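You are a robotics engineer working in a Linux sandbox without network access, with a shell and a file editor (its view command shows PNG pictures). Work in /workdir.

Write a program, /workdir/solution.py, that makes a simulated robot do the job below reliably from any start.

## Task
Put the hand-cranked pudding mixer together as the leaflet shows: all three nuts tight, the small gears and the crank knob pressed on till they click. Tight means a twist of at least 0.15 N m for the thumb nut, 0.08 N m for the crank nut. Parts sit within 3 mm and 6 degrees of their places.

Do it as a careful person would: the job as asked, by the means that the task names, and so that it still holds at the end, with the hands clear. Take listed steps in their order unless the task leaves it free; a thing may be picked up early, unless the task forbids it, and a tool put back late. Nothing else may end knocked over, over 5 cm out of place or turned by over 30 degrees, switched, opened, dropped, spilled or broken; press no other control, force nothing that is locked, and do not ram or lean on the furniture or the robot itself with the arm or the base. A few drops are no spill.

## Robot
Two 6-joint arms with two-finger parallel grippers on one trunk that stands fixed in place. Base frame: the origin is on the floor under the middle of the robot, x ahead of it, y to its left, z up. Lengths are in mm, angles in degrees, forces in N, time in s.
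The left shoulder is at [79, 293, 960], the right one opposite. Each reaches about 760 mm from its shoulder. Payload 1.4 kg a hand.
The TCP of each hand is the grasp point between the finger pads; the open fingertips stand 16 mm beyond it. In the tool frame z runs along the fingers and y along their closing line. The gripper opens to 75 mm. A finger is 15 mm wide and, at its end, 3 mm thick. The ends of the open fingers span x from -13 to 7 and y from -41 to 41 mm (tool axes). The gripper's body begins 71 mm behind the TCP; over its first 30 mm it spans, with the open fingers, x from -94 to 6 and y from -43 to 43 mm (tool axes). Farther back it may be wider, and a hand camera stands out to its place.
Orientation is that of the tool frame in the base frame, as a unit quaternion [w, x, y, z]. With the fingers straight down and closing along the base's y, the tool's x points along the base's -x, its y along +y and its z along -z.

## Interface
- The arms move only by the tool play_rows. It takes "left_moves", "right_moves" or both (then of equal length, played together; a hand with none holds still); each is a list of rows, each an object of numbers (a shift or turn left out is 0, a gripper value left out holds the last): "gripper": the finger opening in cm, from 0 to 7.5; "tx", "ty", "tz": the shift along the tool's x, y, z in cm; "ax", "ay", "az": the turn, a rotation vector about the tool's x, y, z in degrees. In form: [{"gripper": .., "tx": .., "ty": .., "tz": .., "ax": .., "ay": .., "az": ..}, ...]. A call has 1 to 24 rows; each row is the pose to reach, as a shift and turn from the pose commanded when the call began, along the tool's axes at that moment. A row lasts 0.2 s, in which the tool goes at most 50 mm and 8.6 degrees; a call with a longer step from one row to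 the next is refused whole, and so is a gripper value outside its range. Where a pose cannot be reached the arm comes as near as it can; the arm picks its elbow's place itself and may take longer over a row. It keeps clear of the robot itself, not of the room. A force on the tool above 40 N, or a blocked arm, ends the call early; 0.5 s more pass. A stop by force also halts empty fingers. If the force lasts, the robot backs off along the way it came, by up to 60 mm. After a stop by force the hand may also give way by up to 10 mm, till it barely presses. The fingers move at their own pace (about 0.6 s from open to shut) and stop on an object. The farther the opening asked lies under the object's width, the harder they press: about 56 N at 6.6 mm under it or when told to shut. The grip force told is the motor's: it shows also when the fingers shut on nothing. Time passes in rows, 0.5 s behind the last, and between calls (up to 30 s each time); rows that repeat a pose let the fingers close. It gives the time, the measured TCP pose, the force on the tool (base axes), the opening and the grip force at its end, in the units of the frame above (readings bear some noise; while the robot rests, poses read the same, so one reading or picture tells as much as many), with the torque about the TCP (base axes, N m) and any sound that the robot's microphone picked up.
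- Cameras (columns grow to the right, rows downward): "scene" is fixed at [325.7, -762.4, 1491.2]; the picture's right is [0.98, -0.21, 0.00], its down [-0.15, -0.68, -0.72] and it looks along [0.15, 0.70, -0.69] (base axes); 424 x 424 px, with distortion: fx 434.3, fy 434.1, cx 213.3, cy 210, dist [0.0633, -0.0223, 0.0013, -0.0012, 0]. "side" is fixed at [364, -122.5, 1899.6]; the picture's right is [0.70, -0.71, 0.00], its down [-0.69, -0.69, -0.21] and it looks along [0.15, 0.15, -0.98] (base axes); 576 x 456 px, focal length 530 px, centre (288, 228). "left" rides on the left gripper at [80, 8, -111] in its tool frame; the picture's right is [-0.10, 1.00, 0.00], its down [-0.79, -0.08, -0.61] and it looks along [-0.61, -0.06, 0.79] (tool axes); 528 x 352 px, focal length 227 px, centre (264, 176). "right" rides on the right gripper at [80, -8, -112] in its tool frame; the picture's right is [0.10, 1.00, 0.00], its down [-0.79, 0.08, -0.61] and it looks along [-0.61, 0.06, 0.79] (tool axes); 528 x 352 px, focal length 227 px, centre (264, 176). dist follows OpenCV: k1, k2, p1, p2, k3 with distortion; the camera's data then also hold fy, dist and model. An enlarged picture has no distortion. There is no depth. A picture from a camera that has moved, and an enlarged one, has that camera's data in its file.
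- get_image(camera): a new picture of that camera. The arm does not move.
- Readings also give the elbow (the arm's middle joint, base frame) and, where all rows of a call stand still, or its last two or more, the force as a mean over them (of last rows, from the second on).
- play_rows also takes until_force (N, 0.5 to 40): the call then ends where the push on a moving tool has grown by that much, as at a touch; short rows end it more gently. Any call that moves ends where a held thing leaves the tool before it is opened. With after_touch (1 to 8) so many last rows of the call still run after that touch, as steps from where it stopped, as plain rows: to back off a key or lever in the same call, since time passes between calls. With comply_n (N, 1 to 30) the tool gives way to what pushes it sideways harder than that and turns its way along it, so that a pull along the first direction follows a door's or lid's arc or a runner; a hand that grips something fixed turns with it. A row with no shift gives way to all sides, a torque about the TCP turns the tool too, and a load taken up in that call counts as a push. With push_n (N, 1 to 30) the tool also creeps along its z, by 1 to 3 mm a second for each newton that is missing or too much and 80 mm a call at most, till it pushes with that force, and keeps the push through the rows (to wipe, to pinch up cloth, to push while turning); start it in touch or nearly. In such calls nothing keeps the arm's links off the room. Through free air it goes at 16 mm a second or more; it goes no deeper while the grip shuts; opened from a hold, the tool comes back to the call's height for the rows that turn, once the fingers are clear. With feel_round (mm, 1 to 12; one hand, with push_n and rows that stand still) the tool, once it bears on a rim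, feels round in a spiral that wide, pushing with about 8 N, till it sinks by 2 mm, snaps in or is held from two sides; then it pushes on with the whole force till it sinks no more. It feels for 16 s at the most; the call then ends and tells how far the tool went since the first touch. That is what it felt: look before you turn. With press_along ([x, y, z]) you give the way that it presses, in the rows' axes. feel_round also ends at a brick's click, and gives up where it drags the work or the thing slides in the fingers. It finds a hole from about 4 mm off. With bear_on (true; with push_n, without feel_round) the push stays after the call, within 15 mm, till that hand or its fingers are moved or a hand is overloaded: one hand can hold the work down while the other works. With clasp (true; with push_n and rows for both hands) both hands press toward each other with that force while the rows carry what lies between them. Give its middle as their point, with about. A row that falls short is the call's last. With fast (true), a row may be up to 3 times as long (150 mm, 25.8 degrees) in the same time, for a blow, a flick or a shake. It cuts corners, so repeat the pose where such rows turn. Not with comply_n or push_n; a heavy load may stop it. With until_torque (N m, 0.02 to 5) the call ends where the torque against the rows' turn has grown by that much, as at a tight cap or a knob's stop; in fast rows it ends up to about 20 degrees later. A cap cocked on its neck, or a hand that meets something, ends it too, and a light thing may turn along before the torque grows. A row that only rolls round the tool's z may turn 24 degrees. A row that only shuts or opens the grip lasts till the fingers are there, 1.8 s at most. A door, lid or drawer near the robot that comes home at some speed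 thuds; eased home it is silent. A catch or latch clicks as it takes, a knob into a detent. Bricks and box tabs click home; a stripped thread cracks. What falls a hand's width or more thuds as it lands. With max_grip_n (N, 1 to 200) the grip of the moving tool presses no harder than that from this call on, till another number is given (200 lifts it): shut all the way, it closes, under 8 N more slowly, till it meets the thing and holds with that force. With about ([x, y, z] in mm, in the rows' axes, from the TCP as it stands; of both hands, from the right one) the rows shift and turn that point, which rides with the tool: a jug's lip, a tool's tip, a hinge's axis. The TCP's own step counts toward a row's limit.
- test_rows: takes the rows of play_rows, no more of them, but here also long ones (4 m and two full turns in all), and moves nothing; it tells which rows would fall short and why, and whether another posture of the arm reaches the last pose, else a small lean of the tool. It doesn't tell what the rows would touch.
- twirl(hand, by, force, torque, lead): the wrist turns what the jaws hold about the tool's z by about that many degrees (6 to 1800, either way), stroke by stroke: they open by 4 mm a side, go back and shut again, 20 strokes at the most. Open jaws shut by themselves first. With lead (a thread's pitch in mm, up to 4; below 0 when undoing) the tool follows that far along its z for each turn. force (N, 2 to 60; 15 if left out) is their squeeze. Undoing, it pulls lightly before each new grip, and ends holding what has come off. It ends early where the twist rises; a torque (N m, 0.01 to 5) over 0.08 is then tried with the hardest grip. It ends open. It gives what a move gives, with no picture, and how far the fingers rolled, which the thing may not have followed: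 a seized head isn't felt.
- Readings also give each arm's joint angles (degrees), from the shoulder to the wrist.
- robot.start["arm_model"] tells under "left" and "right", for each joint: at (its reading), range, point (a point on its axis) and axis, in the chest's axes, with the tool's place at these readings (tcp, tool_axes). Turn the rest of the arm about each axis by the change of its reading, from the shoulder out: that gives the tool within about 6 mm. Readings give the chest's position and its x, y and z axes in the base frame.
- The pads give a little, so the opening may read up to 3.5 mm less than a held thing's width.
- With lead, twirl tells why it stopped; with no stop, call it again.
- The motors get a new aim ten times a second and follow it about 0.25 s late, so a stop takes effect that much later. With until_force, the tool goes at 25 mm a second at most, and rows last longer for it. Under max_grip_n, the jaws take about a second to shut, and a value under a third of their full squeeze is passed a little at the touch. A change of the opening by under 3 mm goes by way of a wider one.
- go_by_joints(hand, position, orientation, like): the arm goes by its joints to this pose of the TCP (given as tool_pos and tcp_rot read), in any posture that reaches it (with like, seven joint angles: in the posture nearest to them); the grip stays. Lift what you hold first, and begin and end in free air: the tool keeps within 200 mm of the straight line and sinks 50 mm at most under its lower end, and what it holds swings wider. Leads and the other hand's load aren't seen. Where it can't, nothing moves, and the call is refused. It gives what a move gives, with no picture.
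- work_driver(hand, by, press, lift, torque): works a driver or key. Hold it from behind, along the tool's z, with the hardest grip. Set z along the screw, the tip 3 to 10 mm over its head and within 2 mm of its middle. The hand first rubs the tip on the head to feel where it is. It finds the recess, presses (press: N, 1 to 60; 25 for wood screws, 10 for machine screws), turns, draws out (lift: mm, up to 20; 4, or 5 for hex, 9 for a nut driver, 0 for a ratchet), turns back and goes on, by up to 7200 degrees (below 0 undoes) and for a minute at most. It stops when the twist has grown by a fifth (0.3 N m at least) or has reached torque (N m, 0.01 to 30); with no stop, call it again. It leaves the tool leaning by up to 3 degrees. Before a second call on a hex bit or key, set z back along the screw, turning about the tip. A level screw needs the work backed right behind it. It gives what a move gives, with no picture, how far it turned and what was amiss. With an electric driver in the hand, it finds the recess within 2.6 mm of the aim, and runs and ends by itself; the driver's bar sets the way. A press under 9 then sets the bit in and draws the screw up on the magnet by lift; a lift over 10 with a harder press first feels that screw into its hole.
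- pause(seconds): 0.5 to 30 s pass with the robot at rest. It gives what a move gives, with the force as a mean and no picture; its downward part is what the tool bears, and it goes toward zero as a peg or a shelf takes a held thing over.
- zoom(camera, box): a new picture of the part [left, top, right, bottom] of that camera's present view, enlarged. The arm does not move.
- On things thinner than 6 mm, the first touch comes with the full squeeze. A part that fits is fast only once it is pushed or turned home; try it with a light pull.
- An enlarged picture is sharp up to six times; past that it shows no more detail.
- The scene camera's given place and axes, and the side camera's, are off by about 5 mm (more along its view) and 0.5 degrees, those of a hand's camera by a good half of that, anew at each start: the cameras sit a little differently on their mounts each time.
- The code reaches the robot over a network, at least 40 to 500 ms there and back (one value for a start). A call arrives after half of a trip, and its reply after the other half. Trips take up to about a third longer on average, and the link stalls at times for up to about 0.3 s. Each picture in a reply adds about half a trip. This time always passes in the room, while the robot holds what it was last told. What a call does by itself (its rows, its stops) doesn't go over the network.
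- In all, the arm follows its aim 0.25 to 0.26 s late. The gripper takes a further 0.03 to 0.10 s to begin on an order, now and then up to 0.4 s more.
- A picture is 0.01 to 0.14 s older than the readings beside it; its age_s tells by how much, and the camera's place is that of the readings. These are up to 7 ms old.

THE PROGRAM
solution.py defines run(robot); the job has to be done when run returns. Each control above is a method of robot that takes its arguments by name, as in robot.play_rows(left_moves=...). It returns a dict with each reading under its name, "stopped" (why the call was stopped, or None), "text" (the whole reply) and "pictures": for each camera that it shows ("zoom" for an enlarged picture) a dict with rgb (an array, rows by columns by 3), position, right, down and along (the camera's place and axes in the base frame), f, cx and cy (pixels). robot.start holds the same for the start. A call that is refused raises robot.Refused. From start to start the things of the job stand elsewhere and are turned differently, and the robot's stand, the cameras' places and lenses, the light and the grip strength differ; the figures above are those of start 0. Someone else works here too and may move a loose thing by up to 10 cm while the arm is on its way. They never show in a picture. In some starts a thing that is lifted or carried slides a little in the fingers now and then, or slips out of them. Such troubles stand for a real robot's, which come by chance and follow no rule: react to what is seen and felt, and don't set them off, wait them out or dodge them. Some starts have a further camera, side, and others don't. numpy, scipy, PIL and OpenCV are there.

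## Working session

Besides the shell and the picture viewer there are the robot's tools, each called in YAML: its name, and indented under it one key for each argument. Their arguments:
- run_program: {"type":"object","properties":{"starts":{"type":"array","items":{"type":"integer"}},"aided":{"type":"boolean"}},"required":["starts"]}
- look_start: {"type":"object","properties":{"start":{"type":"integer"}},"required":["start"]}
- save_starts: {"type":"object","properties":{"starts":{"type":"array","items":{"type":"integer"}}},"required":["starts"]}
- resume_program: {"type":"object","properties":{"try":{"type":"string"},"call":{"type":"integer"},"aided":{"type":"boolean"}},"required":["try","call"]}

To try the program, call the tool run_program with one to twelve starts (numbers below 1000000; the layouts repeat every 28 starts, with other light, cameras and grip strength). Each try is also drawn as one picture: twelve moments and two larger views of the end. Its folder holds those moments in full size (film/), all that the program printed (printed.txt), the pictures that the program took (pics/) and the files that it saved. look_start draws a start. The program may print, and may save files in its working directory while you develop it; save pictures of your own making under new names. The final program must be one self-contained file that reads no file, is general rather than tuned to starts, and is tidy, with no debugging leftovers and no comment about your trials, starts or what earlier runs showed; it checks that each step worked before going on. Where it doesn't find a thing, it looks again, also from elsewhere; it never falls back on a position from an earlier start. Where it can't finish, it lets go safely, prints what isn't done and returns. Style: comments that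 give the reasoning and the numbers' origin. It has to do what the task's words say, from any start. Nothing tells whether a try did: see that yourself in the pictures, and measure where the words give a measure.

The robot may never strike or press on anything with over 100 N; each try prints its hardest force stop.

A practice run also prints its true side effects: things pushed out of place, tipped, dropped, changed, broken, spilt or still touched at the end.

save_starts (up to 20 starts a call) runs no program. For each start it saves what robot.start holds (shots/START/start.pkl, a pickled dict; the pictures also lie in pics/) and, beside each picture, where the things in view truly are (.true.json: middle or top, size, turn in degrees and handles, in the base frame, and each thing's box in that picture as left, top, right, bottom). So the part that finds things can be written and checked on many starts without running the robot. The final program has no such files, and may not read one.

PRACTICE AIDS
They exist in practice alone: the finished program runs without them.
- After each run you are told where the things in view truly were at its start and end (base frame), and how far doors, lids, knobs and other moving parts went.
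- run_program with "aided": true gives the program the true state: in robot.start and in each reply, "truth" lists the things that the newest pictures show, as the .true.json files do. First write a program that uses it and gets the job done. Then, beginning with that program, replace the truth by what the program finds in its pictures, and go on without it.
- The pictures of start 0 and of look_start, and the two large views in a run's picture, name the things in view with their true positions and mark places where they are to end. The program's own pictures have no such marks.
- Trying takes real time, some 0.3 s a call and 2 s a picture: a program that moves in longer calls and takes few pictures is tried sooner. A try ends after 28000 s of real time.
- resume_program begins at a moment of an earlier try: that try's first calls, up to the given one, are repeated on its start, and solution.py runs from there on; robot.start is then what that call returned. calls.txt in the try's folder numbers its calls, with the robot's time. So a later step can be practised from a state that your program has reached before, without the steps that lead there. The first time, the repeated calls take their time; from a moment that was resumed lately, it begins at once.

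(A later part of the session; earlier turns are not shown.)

```bash
cd /workdir; cat src/10_math.py src/20_shape.py src/25_hand.py
```

```text
import copy
import functools
import math
import re

import cv2
import numpy as np
from scipy.ndimage import maximum_filter
from scipy.spatial import ConvexHull
from scipy.spatial.transform import Rotation

# ======================================================================================
# Poses: 4 x 4 matrices, mm and degrees
# ======================================================================================

UP = np.array([0.0, 0.0, 1.0])


def rot(vector):
    """Rotation matrix of a rotation vector in degrees."""
    return cv2.Rodrigues(np.radians(np.asarray(vector, float)))[0]


def rot_vector(R):
    return np.degrees(Rotation.from_matrix(R[:3, :3]).as_rotvec())


def pose(place=(0, 0, 0), R=None):
    T = np.eye(4)
    T[:3, 3] = place
    if R is not None:
        T[:3, :3] = R
    return T


def upright(place, yaw=0.0):
    return pose(place, rot([0, 0, yaw]))


def inv(T):
    return pose(-T[:3, :3].T @ T[:3, 3], T[:3, :3].T)


def apply(T, points):
    return np.asarray(points, float) @ T[:3, :3].T + T[:3, 3]


def shifted(T, shift):
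    return pose(T[:3, 3] + shift, T[:3, :3])


def nudged(T, step):
    """T shifted by step[:3] and turned about its own origin by step[3:] (outer axes)."""
    return pose(T[:3, 3] + step[:3], rot(step[3:]) @ T[:3, :3])


def gap(A, B):
    """The step for which nudged(B, step) is A."""
    return np.r_[A[:3, 3] - B[:3, 3], rot_vector(A[:3, :3] @ B[:3, :3].T)]


def yaw_of(T):
    return math.degrees(math.atan2(T[1, 0], T[0, 0]))


def lean_of(T):
    return math.degrees(math.acos(np.clip(T[2, 2], -1, 1)))


def wrap(angle, period=360.0):
    return (angle + period / 2) % period - period / 2


def heading(angle):
    return np.array([math.cos(math.radians(angle)), math.sin(math.radians(angle)), 0.0])


def norm(vector):
    return float(np.linalg.norm(vector))


def unit(vectors):
    return vectors / (np.linalg.norm(vectors, axis=-1, keepdims=True) + 1e-12)


# ======================================================================================
# Shapes: the edges that a thing shows, and the convex solids with which it hides edges
# ======================================================================================

def ring(radius, count=24, at=(0, 0), start=0.0):
    angles = np.radians(start) + np.arange(count) * 2 * math.pi / count
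    return np.c_[np.cos(angles), np.sin(angles)] * radius + at


def cog(count, *corners):
    """Outline with `count` teeth, each made of corners (radius, degrees from the tooth's middle)."""
    return np.array([radius * heading(k * 360 / count + angle)[:2] for k in range(count) for radius, angle in corners])


def box(x0, x1, y0, y1):
    return np.array([[x0, y0], [x1, y0], [x1, y1], [x0, y1]], float)


def at_height(outline, z):
    return np.c_[outline, np.full(len(outline), z)]


class Shape:
    """Origin: the middle of the foot; z up. `pitch` is the spacing of the edge samples."""

    SKIN = 0.25     # solids are shrunk by this, so that they don't hide their own edges

    def __init__(self, pitch=1.0):
        self.pitch = pitch
        self.points, self.tangents, self.weights = np.zeros((0, 3)), np.zeros((0, 3)), np.zeros(0)
        self.rods = []          # round bodies: their outline depends on the view
        self.shoulders = []     # rounded top edges: likewise
        self.solids = []        # (planes, middle, radius)
        self.hulls = []         # the corners of each convex piece that the hand must keep clear of
        self.corners = np.zeros((0, 3))

    def _add(self, points, tangents, weight):
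        self.points = np.r_[self.points, points]
        self.tangents = np.r_[self.tangents, np.broadcast_to(unit(tangents), points.shape)]
        self.weights = np.r_[self.weights, np.full(len(points), weight)]

    def _steps(self, length, least=1, pitch=None):
        count = max(least, round(length / (pitch or self.pitch)))
        return (np.arange(count)[:, None] + 0.5) / count

    def line(self, a, b, weight=1.0):
        a, b = np.array(a, float), np.array(b, float)
        self._add(a + self._steps(norm(b - a)) * (b - a), b - a, weight)

    def loop(self, outline, z, weight=1.0):
        corners = at_height(outline, z)
        for a, b in zip(corners, np.roll(corners, -1, 0)):
            self.line(a, b, weight)

    def circle(self, radius, z, at=(0, 0), weight=1.0, arc=(0, 360)):
        span = math.radians(arc[1] - arc[0])
        angles = math.radians(arc[0]) + span * self._steps(span * radius, 16)[:, 0]
        c, s = np.cos(angles), np.sin(angles)
        self._add(at_height(np.c_[c, s] * radius + at, z), np.c_[-s, c, 0 * c], weight)

    def solid(self, corners):
        planes = np.unique(ConvexHull(corners).equations.round(5), axis=0)
        planes[:, 3] += self.SKIN
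        middle = (corners.min(0) + corners.max(0)) / 2
        self.solids.append((planes, middle, np.linalg.norm(corners - middle, axis=1).max()))
        self.bulk(corners)

    def bulk(self, corners):
        """A convex piece that is in the hand's way, but hides nothing."""
        self.hulls.append(corners)
        self.corners = np.r_[self.corners, corners]

    def prism(self, outline, z0, z1, top=1.0, foot=0.5, side=0.5, filled=True):
        """An outline drawn upward; the numbers weigh its edges (0 leaves them out)."""
        for z, weight in ((z1, top), (z0, foot)):
            if weight:
                self.loop(outline, z, weight)
        for corner in outline if side else ():
            self.line([*corner, z0], [*corner, z1], side)
        if filled:
            self.solid(np.r_[at_height(outline, z0), at_height(outline, z1)])

    def cone(self, r0, z0, r1, z1, at=(0, 0), top=1.0, foot=0.5, side=1.0, filled=True):
        for radius, z, weight in ((r1, z1, top), (r0, z0, foot)):
            if weight:
                self.circle(radius, z, at, weight)
        if side:
            self.rod([*at, z0], r0, [*at, z1], r1, side)
        if filled:
            count = 32 if r0 > 10 else 16
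            self.solid(np.r_[at_height(ring(r0, count, at), z0), at_height(ring(r1, count, at), z1)])

    def rod(self, a, ra, b, rb, weight=1.0):
        self.rods.append((np.array(a, float), ra, np.array(b, float), rb, weight))

    def shoulder(self, radius, z, rounding, at=(0, 0)):
        """The rounded edge of an upright round body with its top at z."""
        self.shoulders.append((np.array([*at, z - rounding]), radius - rounding, rounding))
        self.cone(radius, z - rounding, radius - 0.6 * rounding, z, at, top=0, foot=0, side=0)

    def edges(self, eye):
        """Points, tangents and weights of all edges as seen from `eye` (own frame)."""
        points, tangents, weights = [self.points], [self.tangents], [self.weights]
        for a, ra, b, rb, weight in self.rods:
            length = norm(b - a)
            axis = (b - a) / length
            along = (eye - a) @ axis
            toward = eye - a - along * axis
            cosine = (ra + (rb - ra) * along / length) / (norm(toward) + 1e-9)
            if abs(cosine) > 0.95:      # seen end-on, it has no straight outline
                continue
            toward = unit(toward)
            steps = self._steps(length, 3)
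            for sine in np.array([1, -1]) * math.sqrt(1 - cosine ** 2):
                out = cosine * toward + sine * np.cross(axis, toward)
                p, q = a + ra * out, b + rb * out
                points.append(p + steps * (q - p))
                tangents.append(np.tile(unit(q - p), (len(steps), 1)))
                weights.append(np.full(len(steps), weight))
        for middle, radius, rounding in self.shoulders:
            sight = unit(middle - eye)
            angles = math.atan2(sight[1], sight[0]) + (self._steps(3 * (radius + rounding), 8) - 0.5) * math.pi
            out = np.c_[np.cos(angles), np.sin(angles), 0 * angles]
            normals = unit(abs(sight[2]) * out + (out @ sight)[:, None] * UP)      # at right angles to the sight
            points.append(middle + radius * out + rounding * normals)
            tangents.append(np.cross(normals, sight))
            weights.append(np.ones(len(out)))
        return np.concatenate(points), unit(np.concatenate(tangents)), np.concatenate(weights)

    def hides(self, eye, points, grow=0.0):
        """Which of the points lie behind or in the solids, seen from `eye` (own frame)."""
        hidden = np.zeros(len(points), bool)
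        rays = points - eye
        lengths = np.linalg.norm(rays, axis=1)
        for planes, middle, radius in self.solids:
            nearest = np.clip(rays @ (middle - eye) / lengths ** 2, 0, 1)
            miss = np.linalg.norm(rays * nearest[:, None] - (middle - eye), axis=1)
            near = np.flatnonzero(~hidden & (miss < radius + 2 * grow))
            if len(near):
                rate = rays[near] @ planes[:, :3].T + 1e-9
                cross = (grow - planes[:, 3] - planes[:, :3] @ eye) / rate
                enter = np.where(rate < 0, cross, 0).max(1)
                leave = np.where(rate > 0, cross, 1).min(1)
                hidden[near] = np.maximum(enter, 0) < np.minimum(leave, 1)
        return hidden


class Group:
    """Several (shape, pose) members that are fitted as one."""

    pitch = 1.5

    def __init__(self, members):
        self.members = members

    def edges(self, eye):
        parts = []
        for shape, T in self.members:
            points, tangents, weights = shape.edges(apply(inv(T), eye))
            parts.append((apply(T, points), tangents @ T[:3, :3].T, weights))
        return tuple(map(np.concatenate, zip(*parts)))

    def hides(self, eye, points, grow=0.0):
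        return np.any([shape.hides(apply(inv(T), eye), apply(inv(T), points), grow) for shape, T in self.members], 0)


def finger_shape(opening, edges=True):
    """Both fingers and the gripper's body in the tool frame, as measured in the hand cameras."""
    shape = Shape()
    # (z, thickness) of a finger's outer edge on the camera's side; (z, x) of its far edge.
    outer = ((14.5, 2.97), (8, 4.11), (0, 5.49), (-8, 6.86), (-13, 7.93), (-30, 14.92), (-47, 21.91))
    far = ((14, -3.7), (8, -10.8), (2, -17.7), (-4, -22.7), (-10, -27.7), (-18, -34.2), (-26, -40.5),
           (-34, -47.6))
    for side in (-1, 1):
        def at(x, out, z):
            return [x, side * (opening / 2 + out), z]

        if edges:
            front = [at(5.8 + 0.0106 * (16 - z), thick, z) for z, thick in outer]
            back = [at(x, 0.045 * (16 - z) - 0.39, z) for z, x in far]
            for chain in (front, back) if opening > 35 else (front,):
                for a, b in zip(chain, chain[1:]):
                    shape.line(a, b)
            shape.line(at(5.3, 0.6, 16), at(5.3, 1.8, 16), 6)
        else:
            cuts = [[at(x, out, z) for x, out in ((6.3, -0.3), (6.3, thick), (end, inner), (end, inner + 3))]
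                    for z, thick, end, inner in ((16.3, 2.8, -3, -0.3), (0, 5.6, -20, 0), (-12, 7.7, -30, 0.5),
                                                 (-50, 23.5, -62, 2), (-70, 24, -90, 2))]
            for a, b in zip(cuts, cuts[1:]):
                shape.solid(np.array(a + b))
    if not edges:
        shape.prism(box(-94, 2, -45, 45), -180, -66, top=0, foot=0, side=0)
    return shape


def lattice(low, high, pitch):
    """Points on the faces of a box."""
    axes = [np.linspace(a, b, max(2, math.ceil((b - a) / pitch) + 1)) for a, b in zip(low, high)]
    points = np.stack(np.meshgrid(*axes), -1).reshape(-1, 3)
    return points[((points == low) | (points == high)).any(1)]


@functools.lru_cache(None)
def hand_points(opening, side):
    """Points all over a hand (tool frame), to be kept clear of things."""
    parts = []
    for z in np.r_[16:-30:-3.5, -30:-75:-8]:
        far = np.interp(-z, [-16, -2, 18, 34, 55, 70], [-3, -18, -34, -48, -75, -92])
        thick = np.interp(-z, [-16, 13, 47, 70], [2.8, 8, 22, 24])
        for x in np.linspace(far, 6.3, math.ceil((6.3 - far) / (4 if z > -30 else 9)) + 1):
            parts += [[[x, way * (opening / 2 + out), z] for out in (0, thick / 2, thick) for way in (-1, 1)]]
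    parts += [lattice([-94, -48, -101], [6, 48, -71], 10), lattice([-100, -32, -200], [-12, 32, -101], 14),
              lattice([-12, -5, -128], [80, 5, -117], 8) + [0, 4 * side, 0],      # the camera's stalk
              lattice([-12, -12, -24], [12, 12, 0], 6) @ rot([0, -37.6, 0]).T + [80, 8 * side, -112]]
    return np.concatenate(parts)
```

```bash
cd /workdir; cat src/27_parts.py src/30_view.py
```

```text
# ======================================================================================
# The parts, measured in close pictures (mm). Each stands on z = 0; x is its long axis.
# ======================================================================================

TABLE = 720.0       # height of the table's top; the calibration ties each arm to it
# How far from the mixer's middle the studs, the beaters, the cover's pins and the crank's pin are.
STUD, SOCKET, PIN, THROW = 111.0, 36.0, 65.0, 50.3


def bowl_shape():
    shape = Shape(2.5)
    shape.cone(77.9, 6.4, 95.5, 90, filled=False)
    shape.circle(91.8, 90)
    shape.circle(74.3, 7.2)
    rings = [at_height(ring(radius, 32), z) for radius, z in ((77.9, 6.4), (95.5, 90), (75.8, 7.2), (92.8, 90))]
    for k in range(32):
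        shape.solid(np.concatenate([points[[k - 1, k]] for points in rings]))
    shape.prism(ring(76, 32), 0, 7.2, top=0, foot=0, side=0)
    shape.pitch = 1.2
    for way in (-1, 1):
        socket, stud = (way * SOCKET, 0), (way * STUD, 0)
        shape.cone(8.9, 7.2, 8.9, 27.1, socket, foot=0.3)
        shape.circle(5.6, 27.1, socket)
        shape.prism(box(way * 93.6, way * 125.7, -18.8, 18.8), 82.1, 89.3, top=0, foot=0, side=0)
        for z in (82.1, 89.3):
            shape.line([way * 125.7, -17, z], [way * 125.7, 17, z], 0.5)
            for y in (-18.8, 18.8):
                shape.line([way * 95.6, y, z], [way * 123.7, y, z], 0.5)
        shape.cone(3.8, 89.3, 3.8, 111, stud, top=0, foot=0)
        shape.circle(2.9, 112, stud, 0.5)
    return shape


def small_gear_shape():
    shape = Shape(0.7)
    teeth = cog(12, (10.9, -12), (13.45, -4), (13.45, 4), (10.9, 12))
    shape.prism(teeth, 0, 12, foot=0.3, side=0, filled=False)
    shape.cone(10.9, 0, 10.9, 12, top=0, foot=0, side=0)
    for tooth in teeth.reshape(12, 4, 2):
        shape.prism(tooth, 0, 12, top=0, foot=0, side=0)
        for corner in tooth[1:3]:
            shape.line([*corner, 0], [*corner, 12], 0.2)
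    shape.cone(7.8, 12, 7.8, 16.2, top=0.3)
    shape.shoulder(7.8, 17, 0.8)
    return shape


def large_gear_shape():
    shape = Shape(0.9)
    teeth = cog(24, (23, 1.5), (25.5, 5.5), (25.5, 9.5), (23, 13.5))
    shape.prism(teeth, 0, 12, foot=0.3, side=0, filled=False)
    shape.cone(23.7, 0, 23.7, 12, top=0, foot=0, side=0)
    shape.rod([0, 0, 0], 25.4, [0, 0, 12], 25.4)
    shape.cone(10, 12, 10, 24.5, top=0.5, foot=1)
    shape.prism(ring(9.3, 6, start=30), 24.5, 32.7, side=1)
    shape.loop(ring(7.85, 6, start=30), 34)
    shape.circle(4.2, 34, weight=2)
    return shape


def nut_shape(radius, height, bore):
    shape = Shape(0.6)
    flutes = cog(18, (1.021 * radius, 0), (0.979 * radius, 10))
    shape.prism(flutes, 3, height, foot=0.7, side=0, filled=False)
    for corner in flutes[::2]:
        shape.line([*corner, 3], [*corner, height], 0.15)
    shape.cone(0.99 * radius, 3, 0.99 * radius, height, top=0, foot=0, side=0)
    shape.circle(bore, height, weight=2)
    shape.cone(0.7 * radius, 0, 0.7 * radius, 3, top=0, foot=0, side=0)
    return shape


def knob_shape():
    shape = Shape(0.7)
    shape.cone(9, 0, 9, 15, top=0, foot=1)
    shape.cone(9, 15, 12, 22, top=0.5)
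    shape.cone(12, 22, 12, 31.2, top=0, foot=0)
    shape.shoulder(12, 36, 4.8)
    return shape


def beater_shape():
    shape = Shape(1.2)
    shape.cone(4, 0, 4, 88, top=0)
    shape.cone(3, 90, 3, 101.3, top=0, foot=0)
    shape.cone(3, 101.3, 1.5, 104, foot=0)
    for k in range(4):
        bends = [out * heading(45 + 90 * k) + z * UP
                 for out, z in ((4, 23.4), (25.1, 27.9), (28.2, 47.6), (16.2, 65.9), (4, 70.9))]
        for a, b in zip(bends, bends[1:]):
            shape.rod(a, 1.35, b, 1.35, 0.6)
    shape.bulk(np.r_[at_height(ring(29), 26), at_height(ring(29), 50)])
    shape.bulk(np.r_[at_height(ring(22), 50), at_height(ring(22), 70)])
    return shape


def bridge_shape():
    shape = Shape(1.5)
    shape.prism(box(-126, 126, -28, 28), 0, 8)
    shape.pitch = 0.8
    for way in (-1, 1):
        shape.circle(4.3, 8, (way * STUD, 0))
        shape.circle(4.2, 8, (way * SOCKET, 0))
        shape.cone(2.9, 8, 2.9, 20, (way * PIN, 0), top=0.5, foot=0.3, side=0.5)
    shape.cone(4, 8, 4, 42.5, top=0.3, foot=0.3, side=0.6)
    shape.cone(3, 42.5, 3, 53.5, top=0.6, foot=0)
    return shape


def cover_shape():
    shape = Shape(1.2)
    shape.prism(box(-55.6, 55.6, -29.5, 29.5), 0, 23)
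    shape.circle(10.8, 23)
    for way in (-1, 1):
        shape.prism(box(way * 55.6, way * 73, -9, 9), 0, 4.6)
        shape.circle(3.75, 4.6, (way * PIN, 0))
    return shape


def crank_shape():
    shape = Shape(0.8)
    shape.cone(14.6, 0, 14.6, 8.5, top=0)
    shape.circle(14.6, 8.5, arc=(32, 328))
    shape.loop(ring(9.65, 6, start=30), 8.5, 1.5)
    shape.prism(box(12.5, 59, -7.5, 7.5), 0, 7.8, top=0, foot=0, side=0)
    for z, weight in ((7.8, 1), (0, 0.5)):
        corners = at_height(box(12.5, 59, -7.5, 7.5), z)
        for a, b in zip(corners, corners[1:]):
            shape.line(a, b, weight)
    shape.cone(4, 7.8, 4, 21.5, (THROW, 0), top=0)
    shape.circle(3.1, 22.8, (THROW, 0))
    return shape


def lid_shape():
    """Its origin is the middle of its arc, which comes to lie over the middle of the bowl."""
    def segment(radius, y, count):
        angles = np.linspace(math.asin(y / radius), math.pi - math.asin(y / radius), count)
        return np.c_[np.cos(angles), np.sin(angles)] * radius

    shape = Shape(1.5)
    shape.prism(segment(98.2, 30.3, 33), 5.5, 8.1, side=0)
    shape.prism(segment(91, 33.4, 17), 0, 5.5, top=0, side=0)
    shape.pitch = 0.8
    shape.cone(7.8, 8.1, 7.8, 17.3, (0, 60), top=0, foot=1)
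    shape.cone(9.8, 17.3, 9.8, 25, (0, 60), top=0, foot=1)
    shape.shoulder(9.8, 27.8, 2.8, (0, 60))
    return shape


def tray_shape():
    def outline(inset):
        return np.concatenate([ring(13 - inset, 16, (x * 124.5, y * 137), 90 * k)[:5]
                               for k, (x, y) in enumerate(((1, 1), (-1, 1), (-1, -1), (1, -1)))])

    shape = Shape(4)
    outer, inner = outline(0), outline(6)
    shape.prism(outer, 0, 11, foot=1, side=0, filled=False)
    shape.loop(inner, 11, 0.5)
    shape.prism(inner, 0, 4, top=0, foot=0, side=0)
    for k in range(len(outer)):
        shape.bulk(np.r_[at_height(outer[[k - 1, k]], 12), at_height(inner[[k - 1, k]], 12)])
    return shape


def tube_shape():
    shape = Shape()
    shape.cone(9, 0, 9, 20)
    shape.circle(5.4, 20)
    return shape


def evenly(outline, pitch):
    """Points along a closed outline, at most `pitch` apart."""
    return np.concatenate([np.linspace(a, b, math.ceil(norm(b - a) / pitch), endpoint=False)
                           for a, b in zip(outline, np.roll(outline, -1, 0))])


def underside(corners):
    """A grid of points all over the foot of a convex piece."""
    outline = cv2.convexHull(corners[:, :2].astype(np.float32))
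    xs, ys = (np.arange(low + 2, high, 8.0) for low, high in zip(corners.min(0)[:2], corners.max(0)[:2]))
    inside = [(x, y) for x in xs for y in ys if cv2.pointPolygonTest(outline, (x, y), False) > 0]
    return at_height(np.reshape(inside, (-1, 2)), corners[:, 2].min())


ANY = range(0, 360, 15)
ALONG = (0, 180)


class Kind:
    """A kind of thing, and how it is held.

    period: the turn after which it looks the same (0 if round); spins: those after which it fits
    the same; handles: for each, the lowest point that the fingertips reach on the upright line
    through it, its width, and the hand's headings that fit. All but the first are makeshifts."""

    def __init__(self, name, shape, count=1, period=360, spins=ANY, handles=()):
        self.name, self.shape, self.count, self.period = name, shape, count, period
        self.spins, self.handles = spins, handles
        self.height = shape.corners[:, 2].max()
        self.rim = at_height(evenly(cv2.convexHull(shape.corners[:, :2].astype(np.float32))[:, 0], 12), 0)
        self.points = np.concatenate([shape.corners] + [underside(corners) for corners in shape.hulls])
        self.middle = (self.rim.min(0) + self.rim.max(0)) / 2
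        self.extent = np.linalg.norm(self.rim - self.middle, axis=1).max()


BOWL = Kind("bowl", bowl_shape(), period=180)
TRAY = Kind("tray", tray_shape(), 2, 180)
TUBE = Kind("holder tube", tube_shape(), 2, 0)      # these stand fixed on one of the trays
BEATER = Kind("beater", beater_shape(), 2, 90, ANY, [((0, 0, 77), 8, ANY)])
BRIDGE = Kind("bridge", bridge_shape(), 1, 180, ALONG, [((0, 0, 24), 8, ANY)])
THUMB_NUT = Kind("thumb nut", nut_shape(14, 15, 4.27), 2, 20, ANY, [((0, 0, 3.5), 28, ANY), ((0, 0, 9.2), 28, ANY)])
SMALL_GEAR = Kind("small gear", small_gear_shape(), 2, 30, ANY, [((0, 0, 3), 23, ANY), ((0, 0, 7), 23, ANY)])
LARGE_GEAR = Kind("large gear", large_gear_shape(), 1, 60, range(0, 360, 60), [((0, 0, 15), 20, ANY)])
COVER = Kind("cover", cover_shape(), 1, 180, ALONG, [((0, 0, 8), 59, ALONG), ((0, 0, 14), 59, ALONG),
                                                     ((30, 0, 14), 59, ALONG), ((-30, 0, 14), 59, ALONG)])
CRANK = Kind("crank arm", crank_shape(), 1, 360, ALONG, [((0, 0, 2.5), 27.6, (-30, -15, 0, 15, 30, 150, 165, 180, 195, 210)),
                                                         ((29, 0, 2), 15, ALONG), ((THROW, 0, 11), 8, ANY)])
CRANK_NUT = Kind("crank nut", nut_shape(12, 13, 3.23), 1, 20, ANY, [((0, 0, 3.5), 24, ANY), ((0, 0, 9.2), 24, ANY)])
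KNOB = Kind("crank knob", knob_shape(), 1, 0, ANY, [((0, 0, 19), 24, ANY)])
LID = Kind("splash lid", lid_shape(), 2, 360, (0,), [((0, 60, 13), 20, ANY)])
PARTS = (BEATER, BRIDGE, THUMB_NUT, SMALL_GEAR, LARGE_GEAR, COVER, CRANK, CRANK_NUT, KNOB, LID)


class Thing:
    def __init__(self, kind, T):
        self.kind, self.shape, self.T = kind, kind.shape, T
        self.home = T           # where it was last taken from the table
        self.tight = False


# ======================================================================================
# Pictures, and fitting shapes to their edges
# ======================================================================================

def sample(image, pixels):
    grid = np.asarray(pixels, np.float32).reshape(len(pixels), -1, 2)
    values = cv2.remap(image, grid, None, cv2.INTER_LINEAR, borderMode=cv2.BORDER_REPLICATE)
    return values.reshape(np.shape(pixels)[:-1] + image.shape[2:])


class View:
    """A picture with the pose T of its camera (x right, y down, z along the view)."""

    def __init__(self, picture, T=None, cover=()):
        self.rgb = np.asarray(picture["rgb"])
        self.size = np.array(self.rgb.shape[1::-1])
        self.f = float(picture["f"])
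        self.centre = np.array([picture["cx"], picture["cy"]]) - 0.5     # pixel middles
        if picture.get("dist") is not None:
            lens = np.array([[self.f, 0, self.centre[0]], [0, self.f, self.centre[1]], [0, 0, 1]])
            self.rgb = cv2.undistort(self.rgb, lens, np.array(picture["dist"], float))
        self.told = camera_pose(picture)
        self.T = self.told if T is None else T
        self.cover = list(cover)        # (shape, pose in the camera's frame): the own hand
        self.free = None                # if given: 1 for the pixels that no known thing explains
        self._blurred = {}

    @property
    def eye(self):
        return self.T[:3, 3]

    def moved(self, T):
        """The same picture, taken as from another pose, with nothing known to hide it."""
        view = copy.copy(self)
        view.T, view.cover = T, []
        return view

    def without(self, things):
        """The same view, with the hand and the (shape, pose) things blotted out of its grain."""
        view = copy.copy(self)
        view.free, view._blurred = np.ones(self.rgb.shape[:2], np.float32), {}
        for shape, T in [(shape, self.T @ T) for shape, T in self.cover] + list(things):
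            for corners in shape.hulls:
                corners = apply(T, corners)
                # A tray's floor has no edges of its own, and parts stand on it.
                if self.local(corners)[:, 2].min() > 20 and corners[:, 2].max() > TABLE + 6:
                    outline = cv2.convexHull(self.pixels(corners).round().astype(np.int32))
                    cv2.fillConvexPoly(view.free, outline, 0)
                    cv2.polylines(view.free, [outline], True, 0, 9)     # allows for 3 mm of error
        return view

    def frame(self, points, margin):
        """A box to enlarge that holds the points; six times is the most that gains detail."""
        pixels = self.pixels(points)
        low, high = pixels.min(0), pixels.max(0)
        share = ((high - low + 2 * margin * self.scale(np.mean(points, 0))) / self.size).max()
        size = np.round(self.size * np.clip(share, 1 / 6, 1))
        corner = np.clip(np.round((low + high - size) / 2), 0, self.size - size)
        return np.r_[corner, corner + size].astype(int).tolist()

    def local(self, points):
        return (points - self.eye) @ self.T[:3, :3]

    def pixels(self, points):
        local = self.local(np.asarray(points, float))
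        return self.f * local[..., :2] / np.maximum(local[..., 2:], 1.0) + self.centre

    def rays(self, pixels):
        flat = (np.asarray(pixels, float) - self.centre) / self.f
        return np.concatenate([flat, np.ones_like(flat[..., :1])], -1) @ self.T[:3, :3].T

    def on_plane(self, pixels, z):
        rays = self.rays(pixels)
        return self.eye + rays * (z - self.eye[2]) / np.minimum(rays[..., 2:], -1e-3)

    def scale(self, point):
        """Pixels to the mm at that point."""
        return self.f / max(self.local(np.asarray(point, float))[2], 40.0)

    def shows(self, points, things=(), margin=3):
        """Which points are in the picture and not behind the hand or the (shape, pose) things."""
        pixels = self.pixels(points)
        shown = ((pixels > margin) & (pixels < self.size - 1 - margin)).all(1)
        shown &= self.local(points)[:, 2] > 20
        blockers = [(shape, self.T @ T, 1.2) for shape, T in self.cover]
        for shape, T, grow in blockers + [(shape, T, 0.0) for shape, T in things]:
            back = inv(T)
            shown[shown] = ~shape.hides(apply(back, self.eye), apply(back, points[shown]), grow)
        return shown

    def blurred(self, sigma):
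        if sigma not in self._blurred:
            self._blurred[sigma] = cv2.GaussianBlur(self.rgb.astype(np.float32), (0, 0), sigma)
        return self._blurred[sigma]

    def grain(self, sigma):
        """Edge strength times (cos, sin) of twice the edge's angle, spread by `sigma` pixels.

        Clutter averages out to nothing in such a map, while an outline adds up."""
        if ("grain", sigma) not in self._blurred:
            image = self.blurred(0.8)
            gx, gy = (cv2.Sobel(image, cv2.CV_32F, *d, scale=0.25) for d in ((1, 0), (0, 1)))
            level = (image.mean(2) + 25) ** 2
            parts = np.dstack([(gx * gx - gy * gy).sum(2), 2 * (gx * gy).sum(2)]) / level[..., None]
            parts /= np.linalg.norm(parts, axis=2, keepdims=True) + 0.15 ** 2
            if self.free is not None:
                parts *= self.free[..., None]
            self._blurred["grain", sigma] = cv2.GaussianBlur(parts, (0, 0), sigma) * math.hypot(1, sigma / 1.4)
        return self._blurred["grain", sigma]

    def agreement(self, edges, poses, blur, most=160):
        """For each pose: how well the picture's grain follows the edges (own frame), within `blur` mm.
        With several columns of weights, there is a score for each."""
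        if len(edges[0]) < 8 or not len(poses):
            return np.zeros(len(poses))
        some = np.linspace(0, len(edges[0]) - 1, min(most, len(edges[0]))).astype(int)
        points, tangents, weights = (part[some].astype(np.float32) for part in edges)
        local = (inv(self.T) @ poses).astype(np.float32)
        x, y, z = (local[:, k, :3] @ points.T + local[:, k, 3:] for k in range(3))
        dx, dy, dz = (local[:, k, :3] @ tangents.T for k in range(3))
        z = np.maximum(z, 20)
        x, y = x / z, y / z
        dx, dy = dx - x * dz, dy - y * dz
        u, v = (np.float32(self.f) * part + np.float32(mid) for part, mid in zip((x, y), self.centre))
        sigma = np.clip(blur * self.f / max(float(np.median(local[:, 2, 3])), 40), 1, 24)
        image = self.grain(round(1.4 ** round(math.log(sigma, 1.4))))       # a few widths serve for all
        grain = np.concatenate([cv2.remap(image, u[k:k + 30000], v[k:k + 30000], cv2.INTER_LINEAR)
                                for k in range(0, len(u), 30000)])      # remap's limit is 32767 rows
        match = (grain[..., 0] * (dy * dy - dx * dx) - grain[..., 1] * 2 * dx * dy) / (dx * dx + dy * dy + 1e-9)
        return np.minimum(match, 1) @ weights / (weights.sum(0) + 1e-9)

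    def outline(self, shape, T, things=()):
        """The shape's visible edge samples (own frame): points, tangents, weights."""
        points, tangents, weights = shape.edges(apply(inv(T), self.eye))
        shown = self.shows(apply(T, points), [(shape, T), *things])
        return points[shown], tangents[shown], weights[shown]

    def across(self, points, tangents):
        """Pixels of edge points, and unit vectors across the edge there."""
        pixels = self.pixels(points)
        along = unit(self.pixels(points + 0.1 * tangents) - pixels)
        return pixels, np.stack([-along[..., 1], along[..., 0]], -1)

    def steps_near(self, pixels, normals, reach, keep=4):
        """The strongest colour steps within `reach` pixels across each edge sample.

        Returns their offsets in pixels and their strengths (0 to 1). Strength is contrast
        relative to the brightness there, so that shade and sunlight count alike."""
        stride = max(1, round(reach / 14))
        offsets = np.arange(-math.ceil(reach / stride) - 2, math.ceil(reach / stride) + 3) * stride
        line = pixels[:, None] + offsets[:, None] * normals[:, None]
        along = np.stack([normals[:, 1], -normals[:, 0]], 1)[:, None] * 1.5 * stride
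        image = self.blurred(0.7 * stride)
        before, middle, after = (sample(image, line + k * along) for k in (-1, 0, 1))
        profile = (before + middle + after) / 3
        slope = np.linalg.norm(profile[:, 2:] - profile[:, :-2], axis=2)
        askew = np.linalg.norm(after - before, axis=2)[:, 1:-1] / 1.5
        contrast = np.maximum(slope - askew, 0) / (profile[:, 1:-1].mean(2) + 25)
        left, peak, right = slope[:, :-2], slope[:, 1:-1], slope[:, 2:]
        strength = contrast[:, 1:-1] ** 2 / (contrast[:, 1:-1] ** 2 + 0.12 ** 2)
        strength *= (peak >= left) & (peak > right)
        place = offsets[2:-2] + stride * (right - left) / (2 * np.maximum(2 * peak - left - right, 1e-3))
        best = np.argsort(-strength, 1)[:, :keep]
        return np.take_along_axis(place, best, 1), np.take_along_axis(strength, best, 1)


def camera_pose(picture):
    axes = np.c_[picture["right"], picture["down"], picture["along"]]
    return pose(picture["position"], Rotation.from_matrix(axes).as_matrix())


class Fit:
    """A fitted pose T, the share `score` of its visible edges that the pictures bear out,
    their length `seen` in mm, and the information matrix `info` (mm, degrees) of T."""

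    def __init__(self, T, score=0.0, seen=0.0, info=None):
        self.T, self.score, self.seen = T, score, seen
        self.info = np.zeros((6, 6)) if info is None else info


def edge_terms(view, shape, T, things, reach):
    """For the visible samples: how each moves across its edge per step of T (pixels), the
    picture's steps near it, their strengths, the sample's weight, and pixels to the mm."""
    points, tangents, weights = view.outline(shape, T, things)
    if len(points) < 4:
        return None
    points = apply(T, points)
    pixels, normals = view.across(points, tangents @ T[:3, :3].T)
    local = view.local(points)
    scale = view.f / local[:, 2]
    sway = np.c_[normals, -(normals * local[:, :2]).sum(1) / local[:, 2]] * scale[:, None]
    sway = sway @ view.T[:3, :3].T
    rows = np.c_[sway, np.radians(np.cross(points - T[:3, 3], sway))]
    offsets, strengths = view.steps_near(pixels, normals, max(3.0, reach * np.median(scale)))
    return rows, offsets, strengths, weights, scale


def fit(views, shape, T, spread, things=(), reach=2.0, anchor=None):
    """Draw the shape from pose T onto the edges in the views.

    `spread` holds six standard deviations (or their covariance) round `anchor` (T if left
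    out); `reach` is how far in mm the edges may lie from where T puts them."""
    spread = np.asarray(spread, float)
    prior = np.linalg.inv(spread) if spread.ndim == 2 else np.diag(spread ** -2.0)
    anchor = T if anchor is None else anchor
    reaches = [reach]
    while reaches[-1] > 0.7:
        reaches.append(reaches[-1] / 2.2)
    for reach in reaches + reaches[-1:]:
        terms = [t for t in (edge_terms(v, shape, T, things, reach) for v in views) if t]
        if not terms:
            return Fit(T)
        rows, offsets, strengths, weights, scale = map(np.concatenate, zip(*terms))
        step, pull = np.zeros(6), gap(anchor, T)
        for width in (0.6, 0.5, 0.4, 0.3, 0.3, 0.3):
            # Each sample is shared among its steps by their nearness; 0.15 stands for "none".
            sigma = np.maximum(width * reach * scale, 0.7)
            miss = offsets - (rows @ step)[:, None]
            like = strengths * np.exp(-0.5 * (miss / sigma[:, None]) ** 2)
            share = like / (like.sum(1, keepdims=True) + 0.15) * (weights / sigma ** 2)[:, None]
            info = rows.T @ (rows * share.sum(1)[:, None])
            step = np.linalg.solve(info + prior, rows.T @ (share * offsets).sum(1) + prior @ pull)
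        T = nudged(T, step)
    miss = (offsets - (rows @ step)[:, None]) / np.maximum(0.3 * scale, 0.9)[:, None]
    borne = (strengths * np.exp(-0.5 * miss ** 2)).max(1)
    return Fit(T, float(borne @ weights / weights.sum()), weights.sum() * shape.pitch, info)


def poses_at(xs, ys, zs, yaws):
    """Upright poses on a grid."""
    x, y, z, yaw = (part.ravel() for part in np.meshgrid(xs, ys, zs, np.radians(yaws)))
    poses = np.tile(np.eye(4), (len(x), 1, 1))
    poses[:, :3, 3] = np.c_[x, y, z]
    poses[:, 0, 0], poses[:, 1, 0] = np.cos(yaw), np.sin(yaw)
    poses[:, 1, 1], poses[:, 0, 1] = np.cos(yaw), -np.sin(yaw)
    return poses


def peaks(poses, scores, count, apart):
    """The best poses that lie at least `apart` mm from each other, with their scores."""
    found, scores = [], scores.copy()
    while len(found) < count and len(scores) and scores.max() > 0:
        best = scores.argmax()
        found.append((poses[best], scores[best]))
        scores[np.linalg.norm(poses[:, :3, 3] - poses[best, :3, 3], axis=1) < apart] = 0
    return found
```

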